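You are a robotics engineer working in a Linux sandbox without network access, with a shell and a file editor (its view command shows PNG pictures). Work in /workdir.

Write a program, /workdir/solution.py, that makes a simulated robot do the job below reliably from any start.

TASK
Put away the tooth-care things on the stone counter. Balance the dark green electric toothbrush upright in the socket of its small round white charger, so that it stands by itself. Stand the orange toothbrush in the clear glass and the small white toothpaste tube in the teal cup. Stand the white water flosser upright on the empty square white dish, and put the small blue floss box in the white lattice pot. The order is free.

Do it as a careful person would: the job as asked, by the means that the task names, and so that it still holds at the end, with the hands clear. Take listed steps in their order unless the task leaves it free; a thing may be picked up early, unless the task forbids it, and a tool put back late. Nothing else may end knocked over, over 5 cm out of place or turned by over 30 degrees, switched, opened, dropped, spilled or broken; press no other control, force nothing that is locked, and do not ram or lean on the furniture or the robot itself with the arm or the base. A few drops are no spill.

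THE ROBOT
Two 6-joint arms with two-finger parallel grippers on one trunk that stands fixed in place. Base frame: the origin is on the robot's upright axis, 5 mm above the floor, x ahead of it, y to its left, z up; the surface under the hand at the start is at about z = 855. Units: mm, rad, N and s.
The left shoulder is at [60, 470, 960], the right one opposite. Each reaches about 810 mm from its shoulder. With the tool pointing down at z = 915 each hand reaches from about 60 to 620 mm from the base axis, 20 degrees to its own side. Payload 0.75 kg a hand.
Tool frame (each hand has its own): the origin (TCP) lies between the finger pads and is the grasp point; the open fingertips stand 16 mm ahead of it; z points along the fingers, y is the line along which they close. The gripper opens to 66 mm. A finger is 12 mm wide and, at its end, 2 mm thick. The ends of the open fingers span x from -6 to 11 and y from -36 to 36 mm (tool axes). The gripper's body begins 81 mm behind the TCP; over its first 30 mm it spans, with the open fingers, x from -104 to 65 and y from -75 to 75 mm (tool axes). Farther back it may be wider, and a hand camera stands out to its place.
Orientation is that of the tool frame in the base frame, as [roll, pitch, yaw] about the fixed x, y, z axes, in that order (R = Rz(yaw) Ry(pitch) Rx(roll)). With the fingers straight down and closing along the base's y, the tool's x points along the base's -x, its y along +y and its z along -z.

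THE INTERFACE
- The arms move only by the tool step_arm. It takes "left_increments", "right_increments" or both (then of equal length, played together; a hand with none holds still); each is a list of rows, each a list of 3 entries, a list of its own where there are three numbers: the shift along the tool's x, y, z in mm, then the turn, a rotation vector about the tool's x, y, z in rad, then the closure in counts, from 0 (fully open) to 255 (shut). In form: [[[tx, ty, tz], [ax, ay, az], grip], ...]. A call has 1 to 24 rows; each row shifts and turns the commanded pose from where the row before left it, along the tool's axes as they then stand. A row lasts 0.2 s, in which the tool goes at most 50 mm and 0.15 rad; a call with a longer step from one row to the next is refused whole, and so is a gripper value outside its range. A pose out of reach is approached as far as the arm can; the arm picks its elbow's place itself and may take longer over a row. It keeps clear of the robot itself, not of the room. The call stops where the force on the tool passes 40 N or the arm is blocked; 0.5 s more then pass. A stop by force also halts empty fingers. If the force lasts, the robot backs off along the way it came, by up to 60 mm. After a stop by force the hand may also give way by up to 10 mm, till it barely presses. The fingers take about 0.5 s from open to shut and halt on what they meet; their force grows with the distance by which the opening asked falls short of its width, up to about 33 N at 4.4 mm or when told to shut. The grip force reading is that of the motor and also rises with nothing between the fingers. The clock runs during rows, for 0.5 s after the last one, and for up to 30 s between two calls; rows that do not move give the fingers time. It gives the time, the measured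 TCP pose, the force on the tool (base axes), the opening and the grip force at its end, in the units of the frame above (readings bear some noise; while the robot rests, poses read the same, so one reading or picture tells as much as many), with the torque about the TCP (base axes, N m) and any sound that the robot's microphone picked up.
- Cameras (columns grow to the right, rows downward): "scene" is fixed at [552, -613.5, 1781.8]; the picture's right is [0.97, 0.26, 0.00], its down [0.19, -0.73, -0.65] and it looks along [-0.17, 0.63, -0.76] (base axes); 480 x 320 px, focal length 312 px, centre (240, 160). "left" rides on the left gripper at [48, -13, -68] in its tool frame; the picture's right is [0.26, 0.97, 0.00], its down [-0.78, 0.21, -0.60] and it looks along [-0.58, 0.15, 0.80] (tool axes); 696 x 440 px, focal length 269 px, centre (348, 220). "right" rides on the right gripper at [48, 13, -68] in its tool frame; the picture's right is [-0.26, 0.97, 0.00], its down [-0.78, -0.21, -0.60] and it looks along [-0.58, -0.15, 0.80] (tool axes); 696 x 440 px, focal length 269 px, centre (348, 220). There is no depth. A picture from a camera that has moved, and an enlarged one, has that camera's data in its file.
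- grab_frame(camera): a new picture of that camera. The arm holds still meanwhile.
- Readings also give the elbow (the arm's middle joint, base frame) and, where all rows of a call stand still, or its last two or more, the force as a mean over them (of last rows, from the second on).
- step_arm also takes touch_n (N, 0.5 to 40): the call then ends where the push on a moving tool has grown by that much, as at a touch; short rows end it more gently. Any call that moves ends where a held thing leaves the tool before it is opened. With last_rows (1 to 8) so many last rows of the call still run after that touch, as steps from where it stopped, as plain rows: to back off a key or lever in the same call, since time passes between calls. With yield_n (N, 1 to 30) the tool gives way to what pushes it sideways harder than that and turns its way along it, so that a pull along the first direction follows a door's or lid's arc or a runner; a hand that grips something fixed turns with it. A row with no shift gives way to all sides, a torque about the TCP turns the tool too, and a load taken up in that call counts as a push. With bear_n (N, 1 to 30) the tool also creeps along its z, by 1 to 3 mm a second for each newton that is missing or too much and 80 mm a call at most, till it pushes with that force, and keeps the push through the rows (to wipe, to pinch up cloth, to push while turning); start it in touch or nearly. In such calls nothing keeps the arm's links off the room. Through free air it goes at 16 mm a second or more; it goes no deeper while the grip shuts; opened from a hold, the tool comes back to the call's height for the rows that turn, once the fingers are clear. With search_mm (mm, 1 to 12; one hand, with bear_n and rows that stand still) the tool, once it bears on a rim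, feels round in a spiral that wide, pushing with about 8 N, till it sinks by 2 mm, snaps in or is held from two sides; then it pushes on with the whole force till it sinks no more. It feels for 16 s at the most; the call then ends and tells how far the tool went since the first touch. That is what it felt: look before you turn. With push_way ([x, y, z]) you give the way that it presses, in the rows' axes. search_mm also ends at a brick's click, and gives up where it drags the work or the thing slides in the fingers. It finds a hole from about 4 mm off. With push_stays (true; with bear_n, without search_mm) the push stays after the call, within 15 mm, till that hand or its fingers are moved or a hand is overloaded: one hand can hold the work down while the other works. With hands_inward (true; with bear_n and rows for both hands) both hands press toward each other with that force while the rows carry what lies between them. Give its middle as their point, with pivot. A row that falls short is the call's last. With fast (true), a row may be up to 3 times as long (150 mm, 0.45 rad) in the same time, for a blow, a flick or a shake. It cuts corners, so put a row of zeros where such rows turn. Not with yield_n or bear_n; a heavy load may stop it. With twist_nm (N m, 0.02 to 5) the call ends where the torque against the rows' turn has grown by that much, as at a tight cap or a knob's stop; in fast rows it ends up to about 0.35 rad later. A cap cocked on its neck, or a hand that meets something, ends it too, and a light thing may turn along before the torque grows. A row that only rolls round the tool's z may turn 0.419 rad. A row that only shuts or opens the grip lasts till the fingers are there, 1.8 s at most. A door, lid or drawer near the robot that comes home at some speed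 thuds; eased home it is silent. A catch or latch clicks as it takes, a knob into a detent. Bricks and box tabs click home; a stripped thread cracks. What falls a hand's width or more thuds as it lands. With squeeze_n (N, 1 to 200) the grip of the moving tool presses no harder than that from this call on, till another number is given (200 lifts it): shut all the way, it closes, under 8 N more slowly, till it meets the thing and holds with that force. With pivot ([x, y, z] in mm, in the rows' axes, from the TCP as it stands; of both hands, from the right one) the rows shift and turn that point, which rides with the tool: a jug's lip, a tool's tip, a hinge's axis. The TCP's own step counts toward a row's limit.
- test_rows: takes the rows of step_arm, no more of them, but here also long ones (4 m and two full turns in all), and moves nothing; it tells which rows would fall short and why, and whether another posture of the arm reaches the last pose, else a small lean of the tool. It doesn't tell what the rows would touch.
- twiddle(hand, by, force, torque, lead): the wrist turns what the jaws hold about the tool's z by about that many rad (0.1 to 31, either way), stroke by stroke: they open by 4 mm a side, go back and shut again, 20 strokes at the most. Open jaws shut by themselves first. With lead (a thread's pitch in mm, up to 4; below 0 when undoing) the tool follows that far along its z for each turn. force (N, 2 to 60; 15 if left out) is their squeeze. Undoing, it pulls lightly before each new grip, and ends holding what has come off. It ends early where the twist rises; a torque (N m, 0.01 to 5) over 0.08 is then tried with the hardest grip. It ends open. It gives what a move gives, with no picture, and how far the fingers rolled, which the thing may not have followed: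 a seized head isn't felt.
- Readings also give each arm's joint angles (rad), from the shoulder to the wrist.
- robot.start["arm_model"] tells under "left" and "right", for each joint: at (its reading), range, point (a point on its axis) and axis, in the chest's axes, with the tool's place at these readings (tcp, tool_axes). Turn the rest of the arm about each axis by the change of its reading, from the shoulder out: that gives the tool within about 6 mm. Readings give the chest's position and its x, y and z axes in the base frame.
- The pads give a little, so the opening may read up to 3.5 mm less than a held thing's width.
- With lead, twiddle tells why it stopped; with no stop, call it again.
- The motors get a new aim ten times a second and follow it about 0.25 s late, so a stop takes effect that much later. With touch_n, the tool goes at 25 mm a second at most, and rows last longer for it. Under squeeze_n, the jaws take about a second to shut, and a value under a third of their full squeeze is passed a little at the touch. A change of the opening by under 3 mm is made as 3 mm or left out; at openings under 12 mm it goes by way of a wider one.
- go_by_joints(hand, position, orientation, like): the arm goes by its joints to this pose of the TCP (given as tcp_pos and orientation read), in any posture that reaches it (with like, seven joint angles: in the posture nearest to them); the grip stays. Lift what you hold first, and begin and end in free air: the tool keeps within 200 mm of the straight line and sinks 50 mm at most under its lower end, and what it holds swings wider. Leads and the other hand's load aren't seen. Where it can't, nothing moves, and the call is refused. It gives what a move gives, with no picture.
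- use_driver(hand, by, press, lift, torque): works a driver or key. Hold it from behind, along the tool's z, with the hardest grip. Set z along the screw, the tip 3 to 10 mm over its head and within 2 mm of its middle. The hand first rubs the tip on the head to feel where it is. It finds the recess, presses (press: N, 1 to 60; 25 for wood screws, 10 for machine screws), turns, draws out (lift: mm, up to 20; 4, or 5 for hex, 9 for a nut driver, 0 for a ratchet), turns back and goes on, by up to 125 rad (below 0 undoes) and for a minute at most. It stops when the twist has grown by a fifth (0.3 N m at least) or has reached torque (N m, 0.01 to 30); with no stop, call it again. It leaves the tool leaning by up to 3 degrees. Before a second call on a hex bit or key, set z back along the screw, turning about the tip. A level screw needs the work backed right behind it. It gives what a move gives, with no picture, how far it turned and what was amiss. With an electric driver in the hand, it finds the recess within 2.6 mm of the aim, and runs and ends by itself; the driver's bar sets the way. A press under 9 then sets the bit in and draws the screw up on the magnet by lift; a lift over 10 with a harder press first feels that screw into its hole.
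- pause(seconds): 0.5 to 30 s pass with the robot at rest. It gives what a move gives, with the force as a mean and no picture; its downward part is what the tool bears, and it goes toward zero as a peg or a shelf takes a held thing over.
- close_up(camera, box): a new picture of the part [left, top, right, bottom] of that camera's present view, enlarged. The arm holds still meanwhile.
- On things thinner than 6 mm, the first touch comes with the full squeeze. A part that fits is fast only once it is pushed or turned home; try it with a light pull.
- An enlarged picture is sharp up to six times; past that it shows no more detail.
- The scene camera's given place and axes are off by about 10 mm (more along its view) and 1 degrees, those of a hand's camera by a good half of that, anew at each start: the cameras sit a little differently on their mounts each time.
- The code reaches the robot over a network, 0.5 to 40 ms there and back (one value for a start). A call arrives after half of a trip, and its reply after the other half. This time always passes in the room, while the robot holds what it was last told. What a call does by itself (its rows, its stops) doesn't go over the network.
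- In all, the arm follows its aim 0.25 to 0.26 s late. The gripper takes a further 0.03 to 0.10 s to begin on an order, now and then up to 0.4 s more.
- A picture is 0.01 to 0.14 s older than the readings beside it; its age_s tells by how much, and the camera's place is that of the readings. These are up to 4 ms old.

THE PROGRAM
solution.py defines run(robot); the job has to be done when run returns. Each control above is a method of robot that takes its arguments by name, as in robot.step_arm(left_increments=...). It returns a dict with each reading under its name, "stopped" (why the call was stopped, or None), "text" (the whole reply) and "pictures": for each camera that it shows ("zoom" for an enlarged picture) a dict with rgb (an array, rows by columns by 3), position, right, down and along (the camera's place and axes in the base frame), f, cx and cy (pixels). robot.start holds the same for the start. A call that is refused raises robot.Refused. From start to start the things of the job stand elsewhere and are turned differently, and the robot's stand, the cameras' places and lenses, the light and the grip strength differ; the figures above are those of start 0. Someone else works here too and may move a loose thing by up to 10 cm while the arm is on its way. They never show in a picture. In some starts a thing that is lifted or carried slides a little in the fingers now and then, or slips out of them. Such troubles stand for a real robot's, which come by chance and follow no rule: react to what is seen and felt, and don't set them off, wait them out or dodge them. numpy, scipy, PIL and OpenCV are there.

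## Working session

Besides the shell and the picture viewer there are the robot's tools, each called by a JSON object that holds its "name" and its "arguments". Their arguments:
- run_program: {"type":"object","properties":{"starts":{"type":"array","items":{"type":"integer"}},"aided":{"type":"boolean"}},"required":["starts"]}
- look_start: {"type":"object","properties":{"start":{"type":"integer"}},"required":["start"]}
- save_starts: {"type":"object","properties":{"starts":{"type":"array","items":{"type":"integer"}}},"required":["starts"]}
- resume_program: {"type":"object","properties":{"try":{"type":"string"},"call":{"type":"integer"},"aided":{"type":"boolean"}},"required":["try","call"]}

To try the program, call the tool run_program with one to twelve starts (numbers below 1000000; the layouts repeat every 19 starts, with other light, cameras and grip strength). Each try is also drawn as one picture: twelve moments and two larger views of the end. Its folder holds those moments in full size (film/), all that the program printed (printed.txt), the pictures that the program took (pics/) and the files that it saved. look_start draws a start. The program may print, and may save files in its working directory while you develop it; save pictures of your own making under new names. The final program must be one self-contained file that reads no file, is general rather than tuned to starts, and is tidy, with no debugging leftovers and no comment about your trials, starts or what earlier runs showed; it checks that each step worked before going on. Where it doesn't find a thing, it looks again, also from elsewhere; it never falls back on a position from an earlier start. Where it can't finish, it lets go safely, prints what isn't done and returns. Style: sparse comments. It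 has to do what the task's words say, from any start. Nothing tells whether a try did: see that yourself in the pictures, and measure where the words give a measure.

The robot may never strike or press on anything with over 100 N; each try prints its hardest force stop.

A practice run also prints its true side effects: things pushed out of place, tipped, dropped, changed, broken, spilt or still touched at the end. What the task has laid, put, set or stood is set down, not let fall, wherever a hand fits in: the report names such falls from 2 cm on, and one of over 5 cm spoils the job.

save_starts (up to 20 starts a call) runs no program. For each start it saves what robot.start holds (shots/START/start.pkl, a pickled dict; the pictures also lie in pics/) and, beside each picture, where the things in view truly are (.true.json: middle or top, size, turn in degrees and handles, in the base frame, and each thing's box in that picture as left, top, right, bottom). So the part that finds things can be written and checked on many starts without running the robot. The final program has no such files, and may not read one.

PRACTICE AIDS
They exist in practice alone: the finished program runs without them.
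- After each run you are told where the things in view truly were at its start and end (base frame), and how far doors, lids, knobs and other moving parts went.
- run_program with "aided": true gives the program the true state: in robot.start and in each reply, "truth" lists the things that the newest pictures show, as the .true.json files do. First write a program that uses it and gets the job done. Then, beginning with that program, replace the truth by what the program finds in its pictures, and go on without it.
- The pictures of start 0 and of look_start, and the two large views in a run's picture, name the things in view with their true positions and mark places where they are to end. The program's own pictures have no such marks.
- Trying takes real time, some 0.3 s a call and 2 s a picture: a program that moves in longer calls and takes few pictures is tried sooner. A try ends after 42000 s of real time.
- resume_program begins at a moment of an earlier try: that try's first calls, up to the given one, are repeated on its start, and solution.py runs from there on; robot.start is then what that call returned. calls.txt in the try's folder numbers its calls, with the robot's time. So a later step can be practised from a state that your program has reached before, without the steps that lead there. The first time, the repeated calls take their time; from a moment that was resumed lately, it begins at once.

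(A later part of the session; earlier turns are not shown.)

{"name": "run_program", "arguments": {"starts": [1016,1017,1018,1019,1020,1021,1022,1023,1024,1025,1026,1027]}}

```text
start 1016: the program ran to its end; ended at 365 s after 511 calls; force stops 0; side effects: none; picture: runs/024_start1016/film.png
truly, at the start (base frame, mm): electric toothbrush middle [471.0, -121.0, 963.0], turned 84.0 degrees; toothbrush charger top [598.0, -63.0, 864.0], turned -96.0 degrees; toothbrush middle [375.0, -109.0, 857.0], turned 84.0 degrees; tooth glass middle [470.0, -39.0, 902.0], turned 102.0 degrees; toothpaste tube middle [414.0, 68.0, 895.0], turned 18.0 degrees; rinsing cup middle [523.0, 103.0, 902.0], turned 10.0 degrees; water flosser middle [440.0, -409.0, 969.0], turned -17.0 degrees; tablet dish middle [455.0, -216.0, 856.0], turned 89.0 degrees; dental floss box middle [386.0, 159.0, 858.0], turned 154.0 degrees; lattice pot middle [535.0, 306.0, 892.0], turned 66.0 degrees; blue dental floss lid middle [386.0, 159.0, 867.0], turned to -0.0 degrees (shut 0.0, open 120.0); brush head middle [481.0, -122.0, 1065.0], turned to -40.0 degrees (shut -40.0, open 40.0); water flosser button middle [444.0, -399.0, 977.0], slid to -0.0 (shut 0.0, open 3.0); make-up brush middle [503.0, -577.0, 867.0], turned 86.0 degrees; wax disc middle [564.0, -657.0, 862.0], turned 84.0 degrees; wax disc middle [569.0, -609.0, 862.0], turned 84.0 degrees
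truly, at the end (base frame, mm): electric toothbrush middle [600.0, -64.0, 975.0], turned 35.0 degrees; toothbrush charger top [599.0, -64.0, 864.0], turned -95.0 degrees; toothbrush middle [492.0, -37.0, 936.0], turned -13.0 degrees; tooth glass middle [470.0, -38.0, 902.0], turned 102.0 degrees; toothpaste tube middle [535.0, 103.0, 899.0], turned -16.0 degrees; rinsing cup middle [523.0, 103.0, 902.0], turned 10.0 degrees; water flosser middle [460.0, -218.0, 973.0], turned 21.0 degrees; tablet dish middle [455.0, -216.0, 856.0], turned 89.0 degrees; dental floss box middle [545.0, 295.0, 879.0], turned -136.0 degrees; lattice pot middle [536.0, 305.0, 892.0], turned 65.0 degrees; water flosser button middle [456.0, -208.0, 981.0], slid to -0.0 (shut 0.0, open 3.0); make-up brush middle [503.0, -577.0, 867.0], turned 86.0 degrees; polishing cloth middle [488.0, 449.0, 857.0], its own corners [[608.0, 385.0, 855.0], [607.0, 389.0, 861.0], [367.0, 399.0, 861.0], [368.0, 394.0, 855.0]], 52% lying open; counter stop valve middle [486.0, 728.0, 952.0], turned to 90.0 degrees (shut 0.0, open 90.0); gold ring middle [565.0, -487.0, 858.0], turned 84.0 degrees; blue dental floss lid middle [539.0, 301.0, 881.0], turned to 0.0 degrees (shut 0.0, open 120.0)
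truly, parts that move: blue dental floss lid turns from 0 (shut) to 120 (open) degrees: -0 at the start, -0 to -0 on the way, 0 at the end; brush head turns from -40 (shut) to 40 (open) degrees: -40 at the start, -40 to -40 on the way, -40 at the end; water flosser button slides from 0 (shut) to 3 (open) mm: -0 at the start, -0 to -0 on the way, -0 at the end; electric toothbrush button slides from 0 (shut) to 2 (open) mm: -0 at the start, -0 to -0 on the way, -0 at the end; pill crusher lever turns from 0 (shut) to 80 (open) degrees: 0 at the start, 0 to 0 on the way, 0 at the end; ultrasonic cleaner start button slides from 0 (shut) to 3 (open) mm: -0 at the start, -0 to -0 on the way, -0 at the end; ultrasonic cleaner lid turns from 0 (shut) to 100 (open) degrees: -0 at the start, -0 to -0 on the way, -0 at the end; counter stop valve turns from 0 (shut) to 90 (open) degrees: 90 at the start, 90 to 90 on the way, 90 at the end

start 1017: the program ran to its end; ended at 365 s after 477 calls; force stops 0; side effects: none; picture: runs/024_start1017/film.png
truly, at the start (base frame, mm): electric toothbrush middle [542.0, -215.0, 980.0], turned 86.0 degrees; toothbrush charger top [667.0, -152.0, 881.0], turned -91.0 degrees; toothbrush middle [445.0, -207.0, 874.0], turned 86.0 degrees; tooth glass middle [544.0, -137.0, 919.0], turned 0.0 degrees; toothpaste tube middle [374.0, 45.0, 913.0], turned -61.0 degrees; rinsing cup middle [507.0, -15.0, 919.0], turned -179.0 degrees; water flosser middle [496.0, -479.0, 987.0], turned 123.0 degrees; tablet dish middle [534.0, -355.0, 873.0], turned 86.0 degrees; dental floss box middle [424.0, 117.0, 876.0], turned -26.0 degrees; lattice pot middle [554.0, 180.0, 911.0], turned 3.0 degrees; brush head middle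 [553.0, -216.0, 1082.0], turned to -40.0 degrees (shut -40.0, open 40.0); counter stop valve middle [524.0, 634.0, 969.0], turned to 90.0 degrees (shut 0.0, open 90.0); polishing cloth middle [537.0, 355.0, 875.0], its own corners [[660.0, 296.0, 872.0], [658.0, 300.0, 878.0], [418.0, 300.0, 878.0], [419.0, 296.0, 873.0]], 52% lying open
truly, at the end (base frame, mm): electric toothbrush middle [667.0, -151.0, 992.0], turned 77.0 degrees; toothbrush charger top [667.0, -152.0, 881.0], turned -91.0 degrees; toothbrush middle [525.0, -132.0, 955.0], turned -178.0 degrees; tooth glass middle [544.0, -137.0, 919.0], turned 0.0 degrees; toothpaste tube middle [517.0, -4.0, 917.0], turned -134.0 degrees; rinsing cup middle [507.0, -15.0, 919.0], turned -179.0 degrees; water flosser middle [539.0, -355.0, 991.0], turned 131.0 degrees; tablet dish middle [534.0, -355.0, 873.0], turned 86.0 degrees; dental floss box middle [551.0, 184.0, 898.0], turned 10.0 degrees; lattice pot middle [553.0, 181.0, 911.0], turned 3.0 degrees; counter stop valve middle [524.0, 634.0, 969.0], turned to 90.0 degrees (shut 0.0, open 90.0); polishing cloth middle [537.0, 355.0, 875.0], its own corners [[660.0, 296.0, 872.0], [658.0, 300.0, 878.0], [418.0, 300.0, 878.0], [419.0, 296.0, 873.0]], 52% lying open; make-up brush middle [587.0, -669.0, 883.0], turned 88.0 degrees; gold ring middle [650.0, -577.0, 876.0], turned 87.0 degrees; pill crusher lever middle [738.0, -347.0, 999.0], turned to 0.0 degrees (shut 0.0, open 80.0); blue dental floss lid middle [549.0, 198.0, 899.0], turned to 10.6 degrees (shut 0.0, open 120.0)
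truly, parts that move: brush head turns from -40 (shut) to 40 (open) degrees: -40 at the start, -40 to -40 on the way, -40 at the end; counter stop valve turns from 0 (shut) to 90 (open) degrees: 90 at the start, 90 to 90 on the way, 90 at the end; water flosser button slides from 0 (shut) to 3 (open) mm: -0 at the start, -0 to -0 on the way, -0 at the end; electric toothbrush button slides from 0 (shut) to 2 (open) mm: -0 at the start, -0 to -0 on the way, -0 at the end; blue dental floss lid turns from 0 (shut) to 120 (open) degrees: 11.9 at the start, 10.6 to 11.9 on the way, 10.6 at the end; pill crusher lever turns from 0 (shut) to 80 (open) degrees: 0 at the start, 0 to 0 on the way, 0 at the end; facial steamer switch turns from -8 (shut) to 8 (open) degrees: -8 at the start, -8 to -8 on the way, -8 at the end

start 1018: the program ran to its end; ended at 358 s after 526 calls; force stops 0; side effects: none; picture: runs/024_start1018/film.png
truly, at the start (base frame, mm): electric toothbrush middle [568.0, 38.0, 970.0], turned 86.0 degrees; toothbrush charger top [693.0, 99.0, 871.0], turned -94.0 degrees; toothbrush middle [471.0, 48.0, 864.0], turned 86.0 degrees; tooth glass middle [479.0, 203.0, 909.0], turned -97.0 degrees; toothpaste tube middle [420.0, 315.0, 902.0], turned -143.0 degrees; rinsing cup middle [620.0, 351.0, 909.0], turned 168.0 degrees; water flosser middle [500.0, -307.0, 976.0], turned -25.0 degrees; tablet dish middle [549.0, -116.0, 863.0], turned -14.0 degrees; dental floss box middle [523.0, 332.0, 866.0], turned 148.0 degrees; lattice pot middle [627.0, 461.0, 900.0], turned -92.0 degrees; blue dental floss lid middle [524.0, 333.0, 875.0], turned to -0.0 degrees (shut 0.0, open 120.0); brush head middle [578.0, 37.0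, 1072.0], turned to -40.0 degrees (shut -40.0, open 40.0); make-up brush middle [606.0, -417.0, 874.0], turned 88.0 degrees
truly, at the end (base frame, mm): electric toothbrush middle [694.0, 100.0, 982.0], turned 78.0 degrees; toothbrush charger top [693.0, 99.0, 871.0], turned -95.0 degrees; toothbrush middle [483.0, 223.0, 944.0], turned 90.0 degrees; tooth glass middle [479.0, 203.0, 909.0], turned -97.0 degrees; toothpaste tube middle [630.0, 352.0, 906.0], turned 177.0 degrees; rinsing cup middle [620.0, 351.0, 909.0], turned 168.0 degrees; water flosser middle [549.0, -116.0, 980.0], turned -23.0 degrees; tablet dish middle [549.0, -116.0, 863.0], turned -14.0 degrees; dental floss box middle [628.0, 458.0, 869.0], turned -131.0 degrees; lattice pot middle [628.0, 457.0, 900.0], turned -92.0 degrees; polishing cloth middle [572.0, 609.0, 865.0], its own corners [[693.0, 547.0, 862.0], [692.0, 551.0, 868.0], [452.0, 555.0, 868.0], [452.0, 551.0, 862.0]], 52% lying open; blue dental floss lid middle [628.0, 459.0, 879.0], turned to -0.0 degrees (shut 0.0, open 120.0); make-up brush middle [606.0, -417.0, 874.0], turned 88.0 degrees
truly, parts that move: blue dental floss lid turns from 0 (shut) to 120 (open) degrees: -0 at the start, -0 to -0 on the way, -0 at the end; brush head turns from -40 (shut) to 40 (open) degrees: -40 at the start, -40 to -40 on the way, -40 at the end; water flosser button slides from 0 (shut) to 3 (open) mm: -0 at the start, -0 to -0 on the way, -0 at the end; electric toothbrush button slides from 0 (shut) to 2 (open) mm: -0 at the start, -0 to -0 on the way, -0 at the end; pill crusher lever turns from 0 (shut) to 80 (open) degrees: 0 at the start, 0 to 0 on the way, 0 at the end; ultrasonic cleaner lid turns from 0 (shut) to 100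 (open) degrees: -0 at the start, -0 to -0 on the way, -0 at the end; facial steamer switch turns from -8 (shut) to 8 (open) degrees: -8 at the start, -8 to -8 on the way, -8 at the end; basin cupboard right door turns from 0 (shut) to 95 (open) degrees: 16 at the start, 16 to 16 on the way, 16 at the end

start 1019: the program ran to its end; ended at 447 s after 580 calls; force stops 0; side effects: none; picture: runs/024_start1019/film.png
truly, at the start (base frame, mm): electric toothbrush middle [571.0, -187.0, 978.0], turned 93.0 degrees; toothbrush charger top [686.0, -110.0, 879.0], turned -86.0 degrees; toothbrush middle [473.0, -191.0, 872.0], turned 93.0 degrees; tooth glass middle [547.0, -111.0, 918.0], turned 180.0 degrees; toothpaste tube middle [479.0, -43.0, 911.0], turned -81.0 degrees; rinsing cup middle [561.0, 27.0, 918.0], turned 86.0 degrees; water flosser middle [547.0, -532.0, 985.0], turned -118.0 degrees; tablet dish middle [575.0, -302.0, 871.0], turned 83.0 degrees; dental floss box middle [476.0, 238.0, 874.0], turned -104.0 degrees; lattice pot middle [577.0, 228.0, 908.0], turned 56.0 degrees; polishing cloth middle [496.0, 378.0, 873.0], its own corners [[625.0, 334.0, 871.0], [623.0, 338.0, 876.0], [385.0, 309.0, 876.0], [386.0, 305.0, 871.0]], 52% lying open; water flosser button middle [557.0, -537.0, 992.0], slid to -0.0 (shut 0.0, open 3.0); blue dental floss lid middle [475.0, 238.0, 884.0], turned to -0.0 degrees (shut 0.0, open 120.0)
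truly, at the end (base frame, mm): electric toothbrush middle [687.0, -109.0, 990.0], turned 53.0 degrees; toothbrush charger top [687.0, -109.0, 879.0], turned -86.0 degrees; toothbrush middle [530.0, -121.0, 953.0], turned -164.0 degrees; tooth glass middle [547.0, -111.0, 918.0], turned 180.0 degrees; toothpaste tube middle [572.0, 16.0, 915.0], turned -47.0 degrees; rinsing cup middle [561.0, 27.0, 918.0], turned 86.0 degrees; water flosser middle [573.0, -303.0, 989.0], turned -111.0 degrees; tablet dish middle [575.0, -302.0, 871.0], turned 83.0 degrees; dental floss box middle [577.0, 232.0, 896.0], turned -2.0 degrees; lattice pot middle [580.0, 225.0, 908.0], turned 57.0 degrees; water flosser button middle [583.0, -307.0, 996.0], slid to -0.0 (shut 0.0, open 3.0); polishing cloth middle [496.0, 378.0, 873.0], its own corners [[625.0, 334.0, 871.0], [623.0, 338.0, 876.0], [385.0, 309.0, 876.0], [386.0, 305.0, 871.0]], 52% lying open; blue dental floss lid middle [577.0, 242.0, 896.0], turned to 0.0 degrees (shut 0.0, open 120.0)
truly, parts that move: water flosser button slides from 0 (shut) to 3 (open) mm: -0 at the start, -0 to -0 on the way, -0 at the end; blue dental floss lid turns from 0 (shut) to 120 (open) degrees: -0 at the start, -0 to -0 on the way, 0 at the end; pill crusher lever turns from 0 (shut) to 80 (open) degrees: 0 at the start, 0 to 0 on the way, 0 at the end; brush head turns from -40 (shut) to 40 (open) degrees: -40 at the start, -40 to -40 on the way, -40 at the end; counter stop valve turns from 0 (shut) to 90 (open) degrees: 90 at the start, 90 to 90 on the way, 90 at the end; electric toothbrush button slides from 0 (shut) to 2 (open) mm: -0 at the start, -0 to -0 on the way, -0 at the end; facial steamer switch turns from -8 (shut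) to 8 (open) degrees: -8 at the start, -8 to -8 on the way, -8 at the end

start 1020: the program ran to its end; ended at 432 s after 577 calls; force stops 0; side effects: none; picture: runs/024_start1020/film.png
truly, at the start (base frame, mm): electric toothbrush middle [487.0, -109.0, 971.0], turned 93.0 degrees; toothbrush charger top [603.0, -33.0, 872.0], turned -87.0 degrees; toothbrush middle [389.0, -111.0, 865.0], turned 93.0 degrees; tooth glass middle [456.0, -29.0, 910.0], turned 60.0 degrees; toothpaste tube middle [376.0, 113.0, 904.0], turned -36.0 degrees; rinsing cup middle [518.0, 83.0, 910.0], turned 93.0 degrees; water flosser middle [397.0, -429.0, 977.0], turned -104.0 degrees; tablet dish middle [497.0, -260.0, 864.0], turned 2.0 degrees; dental floss box middle [412.0, 312.0, 866.0], turned 40.0 degrees; lattice pot middle [503.0, 187.0, 901.0], turned 78.0 degrees; brush head middle [497.0, -108.0, 1073.0], turned to -40.0 degrees (shut -40.0, open 40.0); blue dental floss lid middle [412.0, 312.0, 875.0], turned to -0.0 degrees (shut 0.0, open 120.0); pill crusher lever middle [696.0, -219.0, 990.0], turned to 0.0 degrees (shut 0.0, open 80.0); toothbrush charger middle [603.0, -33.0, 874.0], turned -87.0 degrees
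truly, at the end (base frame, mm): electric toothbrush middle [605.0, -31.0, 983.0], turned 64.0 degrees; toothbrush charger top [605.0, -32.0, 872.0], turned -88.0 degrees; toothbrush middle [458.0, -9.0, 945.0], turned 89.0 degrees; tooth glass middle [456.0, -29.0, 910.0], turned 60.0 degrees; toothpaste tube middle [528.0, 72.0, 908.0], turned -48.0 degrees; rinsing cup middle [518.0, 83.0, 910.0], turned 93.0 degrees; water flosser middle [497.0, -259.0, 981.0], turned -101.0 degrees; tablet dish middle [497.0, -260.0, 864.0], turned 2.0 degrees; dental floss box middle [507.0, 191.0, 870.0], turned -67.0 degrees; lattice pot middle [503.0, 189.0, 901.0], turned 78.0 degrees; polishing cloth middle [420.0, 458.0, 866.0], its own corners [[548.0, 412.0, 863.0], [547.0, 416.0, 869.0], [308.0, 390.0, 869.0], [309.0, 386.0, 863.0]], 52% lying open; water flosser button middle [508.0, -261.0, 989.0], slid to -0.0 (shut 0.0, open 3.0); make-up brush middle [580.0, -556.0, 874.0], turned 95.0 degrees; gold ring middle [633.0, -458.0, 867.0], turned 93.0 degrees; blue dental floss lid middle [507.0, 191.0, 879.0], turned to -0.0 degrees (shut 0.0, open 120.0); trinket dish middle [655.0, -401.0, 866.0], turned 93.0 degrees
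truly, parts that move: brush head turns from -40 (shut) to 40 (open) degrees: -40 at the start, -40 to -40 on the way, -40 at the end; blue dental floss lid turns from 0 (shut) to 120 (open) degrees: -0 at the start, -0 to -0 on the way, -0 at the end; pill crusher lever turns from 0 (shut) to 80 (open) degrees: 0 at the start, 0 to 0 on the way, 0 at the end; water flosser button slides from 0 (shut) to 3 (open) mm: -0 at the start, -0 to -0 on the way, -0 at the end; electric toothbrush button slides from 0 (shut) to 2 (open) mm: -0 at the start, -0 to -0 on the way, -0 at the end; ultrasonic cleaner start button slides from 0 (shut) to 3 (open) mm: -0 at the start, -0 to -0 on the way, -0 at the end; counter stop valve turns from 0 (shut) to 90 (open) degrees: 90 at the start, 90 to 90 on the way, 90 at the end; facial steamer switch turns from -8 (shut) to 8 (open) degrees: -8 at the start, -8 to -8 on the way, -8 at the end

start 1021: the program ran to its end; ended at 355 s after 503 calls; force stops 0; side effects: none; picture: runs/024_start1021/film.png
truly, at the start (base frame, mm): electric toothbrush middle [577.0, 272.0, 974.0], turned 91.0 degrees; toothbrush charger top [696.0, 343.0, 875.0], turned -89.0 degrees; toothbrush middle [479.0, 272.0, 868.0], turned 91.0 degrees; tooth glass middle [600.0, 348.0, 913.0], turned 173.0 degrees; toothpaste tube middle [473.0, 556.0, 906.0], turned 63.0 degrees; rinsing cup middle [626.0, 478.0, 913.0], turned 178.0 degrees; water flosser middle [406.0, 55.0, 980.0], turned -5.0 degrees; tablet dish middle [572.0, 152.0, 867.0], turned -78.0 degrees; dental floss box middle [448.0, 457.0, 869.0], turned 115.0 degrees; lattice pot middle [577.0, 603.0, 906.0], turned -128.0 degrees; blue dental floss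 lid middle [447.0, 456.0, 885.0], turned to 16.5 degrees (shut 0.0, open 120.0)
truly, at the end (base frame, mm): electric toothbrush middle [697.0, 344.0, 986.0], turned 85.0 degrees; toothbrush charger top [697.0, 344.0, 875.0], turned -90.0 degrees; toothbrush middle [620.0, 345.0, 948.0], turned -3.0 degrees; tooth glass middle [600.0, 348.0, 913.0], turned 173.0 degrees; toothpaste tube middle [626.0, 479.0, 910.0], turned 10.0 degrees; rinsing cup middle [626.0, 478.0, 913.0], turned 178.0 degrees; water flosser middle [576.0, 152.0, 984.0], turned 21.0 degrees; tablet dish middle [572.0, 152.0, 867.0], turned -78.0 degrees; dental floss box middle [572.0, 601.0, 874.0], turned -105.0 degrees; lattice pot middle [577.0, 603.0, 906.0], turned -129.0 degrees; blue dental floss lid middle [572.0, 601.0, 888.0], turned to 13.5 degrees (shut 0.0, open 120.0); water flosser button middle [572.0, 162.0, 992.0], slid to -0.0 (shut 0.0, open 3.0); make-up sponge middle [673.0, -518.0, 875.0]
truly, parts that move: blue dental floss lid turns from 0 (shut) to 120 (open) degrees: 16.5 at the start, 13.5 to 16.5 on the way, 13.5 at the end; water flosser button slides from 0 (shut) to 3 (open) mm: -0 at the start, -0 to -0 on the way, -0 at the end; brush head turns from -40 (shut) to 40 (open) degrees: -40 at the start, -40 to -40 on the way, -40 at the end; electric toothbrush button slides from 0 (shut) to 2 (open) mm: -0 at the start, -0 to -0 on the way, -0 at the end; pill crusher lever turns from 0 (shut) to 80 (open) degrees: 0 at the start, 0 to 0 on the way, 0 at the end; make-up mirror glass turns from 0 (shut) to 50 (open) degrees: -0 at the start, -0 to -0 on the way, -0 at the end; facial steamer switch turns from -8 (shut) to 8 (open) degrees: -8 at the start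, -8 to -8 on the way, -8 at the end

start 1022: the program ran to its end; ended at 462 s after 598 calls; force stops 0; side effects: none; picture: runs/024_start1022/film.png
truly, at the start (base frame, mm): electric toothbrush middle [523.0, 10.0, 971.0], turned 95.0 degrees; toothbrush charger top [636.0, 91.0, 872.0], turned -85.0 degrees; toothbrush middle [426.0, 3.0, 865.0], turned 95.0 degrees; tooth glass middle [496.0, 105.0, 910.0], turned -86.0 degrees; toothpaste tube middle [333.0, 168.0, 903.0], turned -156.0 degrees; rinsing cup middle [515.0, 208.0, 910.0], turned 121.0 degrees; water flosser middle [386.0, -180.0, 977.0], turned 3.0 degrees; tablet dish middle [528.0, -134.0, 864.0], turned -175.0 degrees; dental floss box middle [354.0, 440.0, 866.0], turned -153.0 degrees; lattice pot middle [511.0, 395.0, 903.0], turned -54.0 degrees; blue dental floss lid middle [355.0, 438.0, 885.0], turned to 22.4 degrees (shut 0.0, open 120.0); make-up brush middle [636.0, -432.0, 875.0], turned 97.0 degrees
truly, at the end (base frame, mm): electric toothbrush middle [635.0, 89.0, 983.0], turned 51.0 degrees; toothbrush charger top [635.0, 89.0, 872.0], turned -84.0 degrees; toothbrush middle [495.0, 124.0, 945.0], turned 91.0 degrees; tooth glass middle [496.0, 105.0, 910.0], turned -86.0 degrees; toothpaste tube middle [514.0, 208.0, 907.0], turned -150.0 degrees; rinsing cup middle [515.0, 208.0, 910.0], turned 121.0 degrees; water flosser middle [529.0, -134.0, 981.0], turned -21.0 degrees; tablet dish middle [528.0, -134.0, 864.0], turned -175.0 degrees; dental floss box middle [518.0, 408.0, 888.0], turned 152.0 degrees; lattice pot middle [511.0, 395.0, 903.0], turned -54.0 degrees; blue dental floss lid middle [509.0, 391.0, 888.0], turned to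 22.4 degrees (shut 0.0, open 120.0); polishing cloth middle [432.0, 573.0, 865.0], its own corners [[562.0, 533.0, 863.0], [560.0, 537.0, 869.0], [322.0, 501.0, 869.0], [324.0, 497.0, 863.0]], 52% lying open; make-up brush middle [636.0, -432.0, 875.0], turned 97.0 degrees; water flosser button middle [533.0, -124.0, 989.0], slid to -0.0 (shut 0.0, open 3.0); counter stop valve middle [377.0, 847.0, 960.0], turned to 90.0 degrees (shut 0.0, open 90.0)
truly, parts that move: blue dental floss lid turns from 0 (shut) to 120 (open) degrees: 22.4 at the start, 22.3 to 22.4 on the way, 22.4 at the end; water flosser button slides from 0 (shut) to 3 (open) mm: -0 at the start, -0 to -0 on the way, -0 at the end; brush head turns from -40 (shut) to 40 (open) degrees: -40 at the start, -40 to -40 on the way, -40 at the end; electric toothbrush button slides from 0 (shut) to 2 (open) mm: -0 at the start, -0 to -0 on the way, -0 at the end; pill crusher lever turns from 0 (shut) to 80 (open) degrees: 0 at the start, 0 to 0 on the way, 0 at the end; counter stop valve turns from 0 (shut) to 90 (open) degrees: 90 at the start, 90 to 90 on the way, 90 at the end; facial steamer switch turns from -8 (shut) to 8 (open) degrees: -8 at the start, -8 to -8 on the way, -8 at the end; dental top drawer slides from 0 (shut) to 380 (open) mm: 75.3 at the start, 75.3 to 75.3 on the way, 75.3 at the end

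start 1023: the program ran to its end; ended at 491 s after 654 calls; force stops 0; side effects: none; picture: runs/024_start1023/film.png
truly, at the start (base frame, mm): electric toothbrush middle [523.0, 82.0, 977.0], turned 89.0 degrees; toothbrush charger top [644.0, 150.0, 878.0], turned -90.0 degrees; toothbrush middle [426.0, 85.0, 871.0], turned 89.0 degrees; tooth glass middle [536.0, 161.0, 916.0], turned -144.0 degrees; toothpaste tube middle [361.0, 247.0, 910.0], turned 124.0 degrees; rinsing cup middle [518.0, 260.0, 916.0], turned 175.0 degrees; water flosser middle [394.0, -197.0, 984.0], turned 28.0 degrees; tablet dish middle [520.0, -15.0, 870.0], turned -2.0 degrees; dental floss box middle [345.0, 356.0, 873.0], turned -1.0 degrees; lattice pot middle [542.0, 455.0, 908.0], turned -31.0 degrees; brush head middle [533.0, 82.0, 1079.0], turned to -40.0 degrees (shut -40.0, open 40.0); blue dental floss lid middle [345.0, 355.0, 883.0], turned to -0.0 degrees (shut 0.0, open 120.0); water flosser button middle [389.0, -187.0, 991.0], slid to -0.0 (shut 0.0, open 3.0); make-up brush middle [595.0, -370.0, 881.0], turned 91.0 degrees
truly, at the end (base frame, mm): electric toothbrush middle [643.0, 151.0, 989.0], turned 17.0 degrees; toothbrush charger top [643.0, 151.0, 878.0], turned -91.0 degrees; toothbrush middle [550.0, 173.0, 952.0], turned 43.0 degrees; tooth glass middle [536.0, 160.0, 916.0], turned -144.0 degrees; toothpaste tube middle [517.0, 260.0, 914.0], turned 152.0 degrees; rinsing cup middle [518.0, 260.0, 916.0], turned 175.0 degrees; water flosser middle [521.0, -16.0, 988.0], turned 69.0 degrees; tablet dish middle [520.0, -15.0, 870.0], turned -2.0 degrees; dental floss box middle [545.0, 456.0, 877.0], turned -79.0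 degrees; lattice pot middle [544.0, 456.0, 908.0], turned -32.0 degrees; blue dental floss lid middle [544.0, 456.0, 887.0], turned to -0.0 degrees (shut 0.0, open 120.0); polishing cloth middle [490.0, 651.0, 872.0], its own corners [[615.0, 598.0, 869.0], [614.0, 602.0, 875.0], [374.0, 590.0, 875.0], [374.0, 586.0, 870.0]], 52% lying open; make-up brush middle [595.0, -370.0, 881.0], turned 91.0 degrees; brush head middle [646.0, 141.0, 1091.0], turned to -40.0 degrees (shut -40.0, open 40.0)
truly, parts that move: brush head turns from -40 (shut) to 40 (open) degrees: -40 at the start, -40 to -40 on the way, -40 at the end; blue dental floss lid turns from 0 (shut) to 120 (open) degrees: -0 at the start, -0 to -0 on the way, -0 at the end; water flosser button slides from 0 (shut) to 3 (open) mm: -0 at the start, -0 to -0 on the way, -0 at the end; electric toothbrush button slides from 0 (shut) to 2 (open) mm: -0 at the start, -0 to -0 on the way, -0 at the end; wax warmer dial turns from 0 (shut) to 180 (open) degrees: 0 at the start, 0 to 0 on the way, 0 at the end; pill crusher lever turns from 0 (shut) to 80 (open) degrees: 0 at the start, 0 to 0 on the way, 0 at the end; facial steamer switch turns from -8 (shut) to 8 (open) degrees: -8 at the start, -8 to -8 on the way, -8 at the end; basin cupboard right door turns from 0 (shut) to 95 (open) degrees: 14.2 at the start, 14.2 to 14.2 on the way, 14.2 at the end
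floss box: it is not where it was

start 1024: the program ran to its end; ended at 401 s after 567 calls; force stops 0; side effects: none; picture: runs/024_start1024/film.png
truly, at the start (base frame, mm): electric toothbrush middle [515.0, 1.0, 961.0], turned 89.0 degrees; toothbrush charger top [636.0, 70.0, 862.0], turned -91.0 degrees; toothbrush middle [418.0, 4.0, 855.0], turned 89.0 degrees; tooth glass middle [537.0, 74.0, 900.0], turned 87.0 degrees; toothpaste tube middle [402.0, 210.0, 893.0], turned 51.0 degrees; rinsing cup middle [519.0, 168.0, 900.0], turned 4.0 degrees; water flosser middle [504.0, -318.0, 967.0], turned -149.0 degrees; tablet dish middle [514.0, -139.0, 854.0], turned 89.0 degrees; dental floss box middle [402.0, 420.0, 857.0], turned 155.0 degrees; lattice pot middle [536.0, 337.0, 890.0], turned -163.0 degrees; brush head middle [525.0, 1.0, 1063.0], turned to -40.0 degrees (shut -40.0, open 40.0); blue dental floss lid middle [402.0, 418.0, 874.0], turned to 21.3 degrees (shut 0.0, open 120.0)
truly, at the end (base frame, mm): electric toothbrush middle [636.0, 70.0, 973.0], turned 88.0 degrees; toothbrush charger top [636.0, 70.0, 862.0], turned -90.0 degrees; toothbrush middle [552.0, 86.0, 936.0], turned 43.0 degrees; tooth glass middle [537.0, 74.0, 900.0], turned 87.0 degrees; toothpaste tube middle [530.0, 169.0, 897.0], turned 0.0 degrees; rinsing cup middle [519.0, 168.0, 900.0], turned 4.0 degrees; water flosser middle [511.0, -136.0, 971.0], turned -110.0 degrees; tablet dish middle [514.0, -139.0, 854.0], turned 89.0 degrees; dental floss box middle [550.0, 344.0, 877.0], turned 119.0 degrees; lattice pot middle [534.0, 336.0, 890.0], turned -165.0 degrees; polishing cloth middle [481.0, 571.0, 856.0], its own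 corners [[606.0, 518.0, 853.0], [605.0, 522.0, 859.0], [365.0, 510.0, 859.0], [365.0, 505.0, 853.0]], 52% lying open; blue dental floss lid middle [535.0, 336.0, 877.0], turned to 20.4 degrees (shut 0.0, open 120.0); make-up brush middle [588.0, -450.0, 865.0], turned 91.0 degrees; water flosser button middle [521.0, -140.0, 979.0], slid to -0.0 (shut 0.0, open 3.0); wax disc middle [657.0, -476.0, 861.0], turned 89.0 degrees; wax disc middle [656.0, -524.0, 861.0], turned 89.0 degrees
truly, parts that move: brush head turns from -40 (shut) to 40 (open) degrees: -40 at the start, -40 to -40 on the way, -40 at the end; blue dental floss lid turns from 0 (shut) to 120 (open) degrees: 21.3 at the start, 20.4 to 21.3 on the way, 20.4 at the end; electric toothbrush button slides from 0 (shut) to 2 (open) mm: -0 at the start, -0 to -0 on the way, -0 at the end; water flosser button slides from 0 (shut) to 3 (open) mm: -0 at the start, -0 to -0 on the way, -0 at the end; pill crusher lever turns from 0 (shut) to 80 (open) degrees: 0 at the start, 0 to 0 on the way, 0 at the end; facial steamer switch turns from -8 (shut) to 8 (open) degrees: -8 at the start, -8 to -8 on the way, -8 at the end

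start 1025: the program ran to its end; ended at 366 s after 497 calls; force stops 0; side effects: none; picture: runs/024_start1025/film.png
truly, at the start (base frame, mm): electric toothbrush middle [550.0, -9.0, 972.0], turned 90.0 degrees; toothbrush charger top [670.0, 60.0, 873.0], turned -89.0 degrees; toothbrush middle [452.0, -7.0, 866.0], turned 90.0 degrees; tooth glass middle [558.0, 82.0, 912.0], turned -124.0 degrees; toothpaste tube middle [451.0, 309.0, 905.0], turned 46.0 degrees; rinsing cup middle [465.0, 189.0, 912.0], turned 166.0 degrees; water flosser middle [498.0, -314.0, 979.0], turned -52.0 degrees; tablet dish middle [549.0, -149.0, 865.0], turned 90.0 degrees; dental floss box middle [461.0, 383.0, 868.0], turned -128.0 degrees; lattice pot middle [587.0, 411.0, 904.0], turned -60.0 degrees; blue dental floss lid middle [463.0, 382.0, 887.0], turned to 22.5 degrees (shut 0.0, open 120.0); make-up brush middle [620.0, -460.0, 876.0], turned 92.0 degrees
truly, at the end (base frame, mm): electric toothbrush middle [669.0, 62.0, 984.0], turned 47.0 degrees; toothbrush charger top [669.0, 61.0, 873.0], turned -89.0 degrees; toothbrush middle [573.0, 94.0, 947.0], turned 45.0 degrees; tooth glass middle [558.0, 81.0, 912.0], turned -124.0 degrees; toothpaste tube middle [466.0, 190.0, 909.0], turned 15.0 degrees; rinsing cup middle [465.0, 189.0, 912.0], turned 166.0 degrees; water flosser middle [550.0, -151.0, 983.0], turned -31.0 degrees; tablet dish middle [549.0, -149.0, 865.0], turned 90.0 degrees; dental floss box middle [603.0, 419.0, 890.0], turned 119.0 degrees; lattice pot middle [587.0, 411.0, 904.0], turned -60.0 degrees; polishing cloth middle [513.0, 560.0, 867.0], its own corners [[638.0, 507.0, 865.0], [637.0, 511.0, 870.0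], [397.0, 498.0, 870.0], [398.0, 494.0, 865.0]], 52% lying open; blue dental floss lid middle [587.0, 409.0, 890.0], turned to 22.5 degrees (shut 0.0, open 120.0); make-up brush middle [620.0, -460.0, 876.0], turned 92.0 degrees; water flosser button middle [555.0, -142.0, 990.0], slid to -0.0 (shut 0.0, open 3.0)
truly, parts that move: blue dental floss lid turns from 0 (shut) to 120 (open) degrees: 22.5 at the start, 22.5 to 22.5 on the way, 22.5 at the end; brush head turns from -40 (shut) to 40 (open) degrees: -40 at the start, -40 to -40 on the way, -40 at the end; electric toothbrush button slides from 0 (shut) to 2 (open) mm: -0 at the start, -0 to -0 on the way, -0 at the end; water flosser button slides from 0 (shut) to 3 (open) mm: -0 at the start, -0 to -0 on the way, -0 at the end; pill crusher lever turns from 0 (shut) to 80 (open) degrees: 0 at the start, 0 to 0 on the way, 0 at the end; ultrasonic cleaner start button slides from 0 (shut) to 3 (open) mm: -0 at the start, -0 to -0 on the way, -0 at the end; counter stop valve turns from 0 (shut) to 90 (open) degrees: 90 at the start, 90 to 90 on the way, 90 at the end; facial steamer switch turns from -8 (shut) to 8 (open) degrees: -8 at the start, -8 to -8 on the way, -8 at the end

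start 1026: the program ran to its end; ended at 406 s after 602 calls; force stops 0; side effects: none; picture: runs/024_start1026/film.png
truly, at the start (base frame, mm): electric toothbrush middle [568.0, 121.0, 966.0], turned 83.0 degrees; toothbrush charger top [696.0, 176.0, 867.0], turned -97.0 degrees; toothbrush middle [472.0, 134.0, 860.0], turned 83.0 degrees; tooth glass middle [485.0, 280.0, 905.0], turned -100.0 degrees; toothpaste tube middle [539.0, 360.0, 898.0], turned -3.0 degrees; rinsing cup middle [626.0, 365.0, 905.0], turned 140.0 degrees; water flosser middle [502.0, -266.0, 972.0], turned -104.0 degrees; tablet dish middle [550.0, -36.0, 859.0], turned -89.0 degrees; dental floss box middle [484.0, 442.0, 862.0], turned 88.0 degrees; lattice pot middle [635.0, 478.0, 895.0], turned -14.0 degrees; brush head middle [578.0, 120.0, 1068.0], turned to -40.0 degrees (shut -40.0, open 40.0); blue dental floss lid middle [484.0, 442.0, 871.0], turned to -0.0 degrees (shut 0.0, open 120.0); nail gel brush middle [592.0, -602.0, 861.0], turned 87.0 degrees; make-up sponge middle [561.0, -674.0, 867.0]; make-up brush middle [592.0, -335.0, 870.0], turned 85.0 degrees
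truly, at the end (base frame, mm): electric toothbrush middle [695.0, 176.0, 978.0], turned 81.0 degrees; toothbrush charger top [695.0, 176.0, 867.0], turned -96.0 degrees; toothbrush middle [487.0, 299.0, 941.0], turned 91.0 degrees; tooth glass middle [486.0, 280.0, 905.0], turned -100.0 degrees; toothpaste tube middle [638.0, 364.0, 902.0], turned 1.0 degrees; rinsing cup middle [626.0, 365.0, 905.0], turned 140.0 degrees; water flosser middle [553.0, -37.0, 976.0], turned -81.0 degrees; tablet dish middle [550.0, -36.0, 859.0], turned -89.0 degrees; dental floss box middle [634.0, 476.0, 870.0], turned 170.0 degrees; lattice pot middle [634.0, 477.0, 895.0], turned -14.0 degrees; blue dental floss lid middle [634.0, 475.0, 861.0], turned to -0.0 degrees (shut 0.0, open 120.0); nail gel brush middle [592.0, -602.0, 861.0], turned 87.0 degrees; make-up sponge middle [561.0, -674.0, 867.0]; make-up brush middle [592.0, -335.0, 870.0], turned 85.0 degrees; wax disc middle [652.0, -416.0, 866.0], turned 83.0 degrees
truly, parts that move: brush head turns from -40 (shut) to 40 (open) degrees: -40 at the start, -40 to -40 on the way, -40 at the end; blue dental floss lid turns from 0 (shut) to 120 (open) degrees: -0 at the start, -0 to -0 on the way, -0 at the end; water flosser button slides from 0 (shut) to 3 (open) mm: -0 at the start, -0 to -0 on the way, -0 at the end; electric toothbrush button slides from 0 (shut) to 2 (open) mm: -0 at the start, -0 to -0 on the way, -0 at the end; pill crusher lever turns from 0 (shut) to 80 (open) degrees: 0 at the start, 0 to 0 on the way, 0 at the end; facial steamer switch turns from -8 (shut) to 8 (open) degrees: -8 at the start, -8 to -8 on the way, -8 at the end; basin cupboard right door turns from 0 (shut) to 95 (open)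 degrees: 0 at the start, 0 to 0 on the way, 0 at the end
floss box: the fingers missed it

start 1027: the program ran to its end; ended at 417 s after 598 calls; force stops 0; side effects: none; picture: runs/024_start1027/film.png
truly, at the start (base frame, mm): electric toothbrush middle [577.0, 20.0, 973.0], turned 94.0 degrees; toothbrush charger top [691.0, 99.0, 874.0], turned -86.0 degrees; toothbrush middle [479.0, 15.0, 866.0], turned 94.0 degrees; tooth glass middle [590.0, 115.0, 912.0], turned -171.0 degrees; toothpaste tube middle [384.0, 257.0, 905.0], turned -1.0 degrees; rinsing cup middle [568.0, 222.0, 912.0], turned 1.0 degrees; water flosser middle [442.0, -206.0, 979.0], turned 61.0 degrees; tablet dish middle [580.0, -138.0, 866.0], turned -179.0 degrees; dental floss box middle [480.0, 359.0, 868.0], turned 153.0 degrees; lattice pot middle [579.0, 348.0, 902.0], turned 22.0 degrees; water flosser button middle [432.0, -200.0, 987.0], slid to -0.0 (shut 0.0, open 3.0); blue dental floss lid middle [481.0, 359.0, 878.0], turned to -0.0 degrees (shut 0.0, open 120.0)
truly, at the end (base frame, mm): electric toothbrush middle [689.0, 99.0, 985.0], turned 96.0 degrees; toothbrush charger top [689.0, 99.0, 874.0], turned -86.0 degrees; toothbrush middle [593.0, 134.0, 947.0], turned 88.0 degrees; tooth glass middle [590.0, 115.0, 912.0], turned -171.0 degrees; toothpaste tube middle [579.0, 214.0, 909.0], turned -46.0 degrees; rinsing cup middle [568.0, 222.0, 912.0], turned 1.0 degrees; water flosser middle [581.0, -137.0, 983.0], turned 79.0 degrees; tablet dish middle [580.0, -138.0, 866.0], turned -179.0 degrees; dental floss box middle [584.0, 342.0, 891.0], turned -132.0 degrees; lattice pot middle [580.0, 348.0, 902.0], turned 21.0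 degrees; polishing cloth middle [493.0, 585.0, 867.0], its own corners [[622.0, 542.0, 865.0], [620.0, 546.0, 870.0], [382.0, 514.0, 870.0], [384.0, 509.0, 865.0]], 52% lying open; blue dental floss lid middle [577.0, 348.0, 893.0], turned to 0.0 degrees (shut 0.0, open 120.0)
truly, parts that move: water flosser button slides from 0 (shut) to 3 (open) mm: -0 at the start, -0 to -0 on the way, -0 at the end; blue dental floss lid turns from 0 (shut) to 120 (open) degrees: -0 at the start, -0 to -0 on the way, 0 at the end; brush head turns from -40 (shut) to 40 (open) degrees: -40 at the start, -40 to -40 on the way, -40 at the end; electric toothbrush button slides from 0 (shut) to 2 (open) mm: -0 at the start, -0 to -0 on the way, -0 at the end; pill crusher lever turns from 0 (shut) to 80 (open) degrees: 0 at the start, 0 to 0 on the way, 0 at the end; facial steamer switch turns from -8 (shut) to 8 (open) degrees: -8 at the start, -8 to -8 on the way, -8 at the end; basin cupboard right door turns from 0 (shut) to 95 (open) degrees: 13.9 at the start, 13.9 to 13.9 on the way, 13.9 at the end
```

View /workdir/runs/024_start1026/film.png

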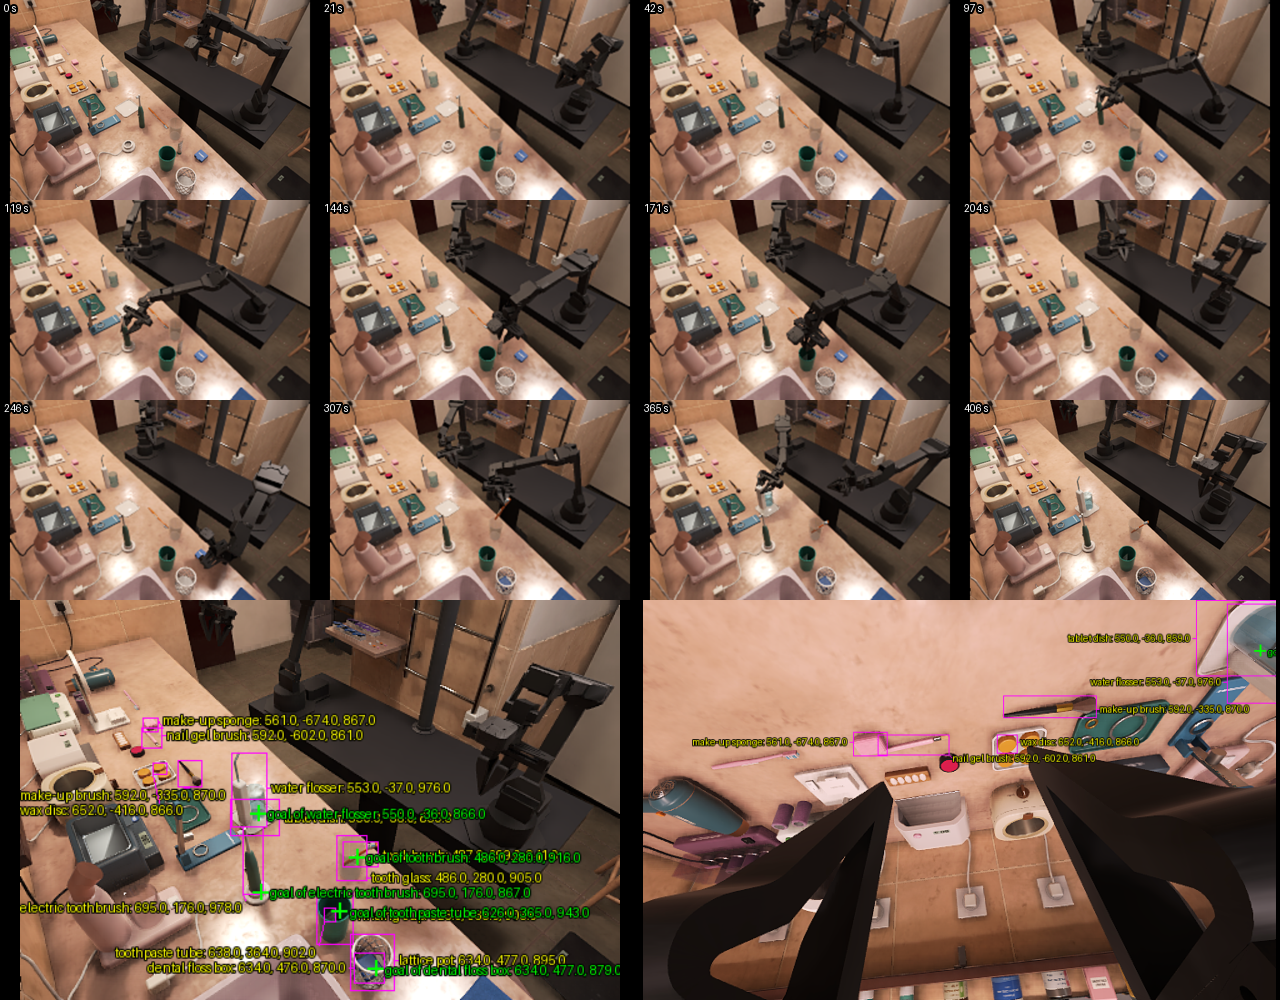

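View /workdir/runs/024_start1023/film.png

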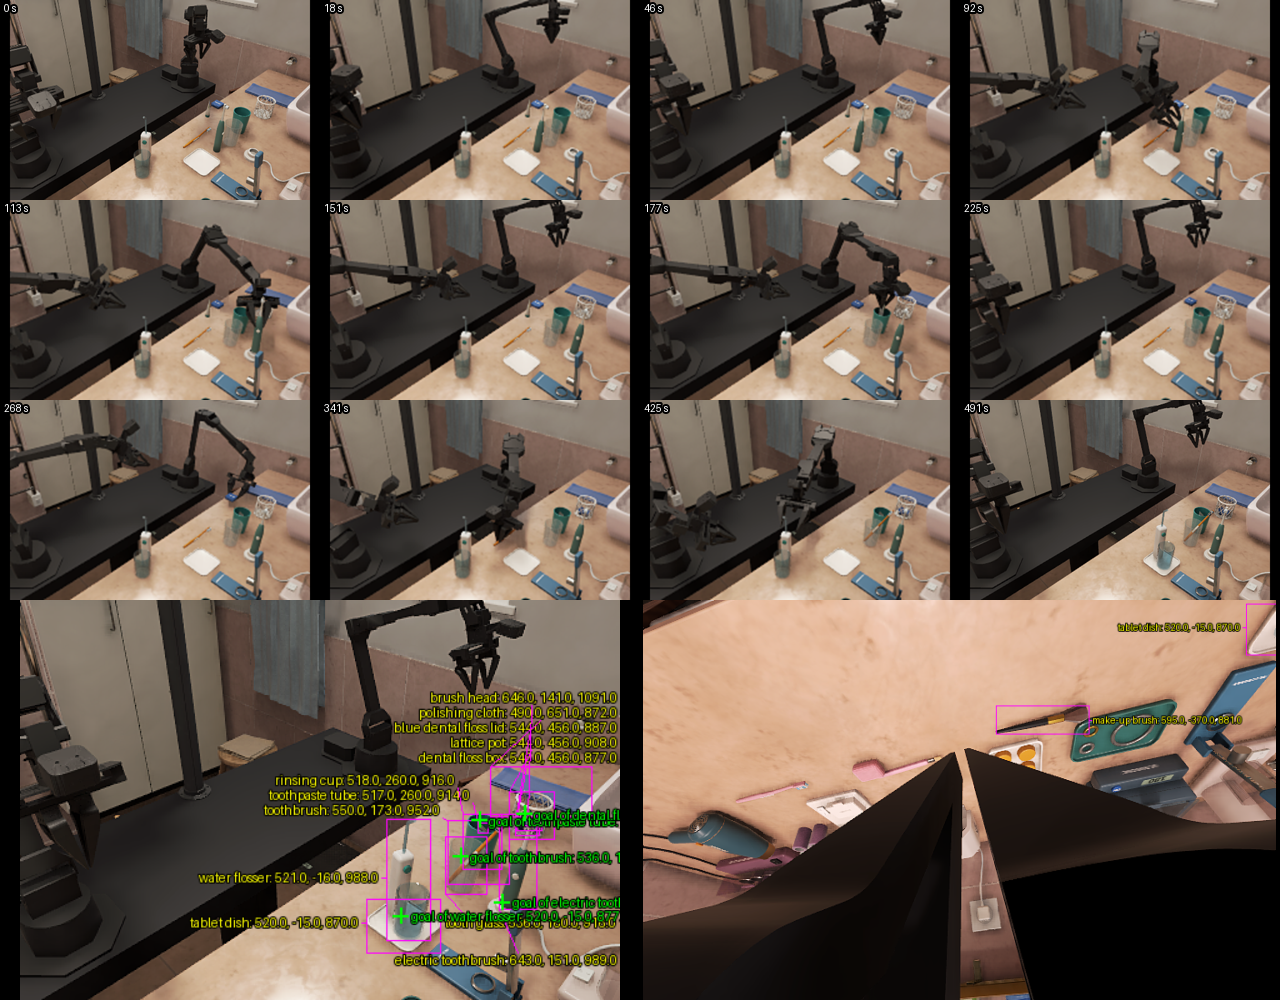

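```bash
cd /workdir && grep -n "squeeze" runs/024_start1026/calls.txt | cut -c1-200 | head -20; head -3 runs/024_start1026/calls.txt | cut -c1-200; ls runs/024_start1026/pics | grep png | sed -n '1,3p;170,200p' | tr '\n' ' '
```

```text
1 0.1 s close_up
2 0.1 s close_up
3 0.1 s close_up
000_left.png 000_right.png 000_scene.png 237_zoom.png 243_zoom.png 244_zoom.png 245_zoom.png 246_zoom.png 247_zoom.png 248_zoom.png 249_zoom.png 250_zoom.png 251_zoom.png 252_zoom.png 253_zoom.png 254_zoom.png 255_zoom.png 256_zoom.png 257_left.png 258_right.png 259_left.png 261_right.png 262_zoom.png 263_zoom.png 265_left.png 266_right.png 267_zoom.png 268_zoom.png 278_zoom.png 279_zoom.png 280_zoom.png 281_zoom.png 282_zoom.png 283_zoom.png 
```

```bash
cd /workdir && rm -rf runs/024_start*/pics && cmp solution.py /tmp/final_1.py
```

```text
(no output)
```

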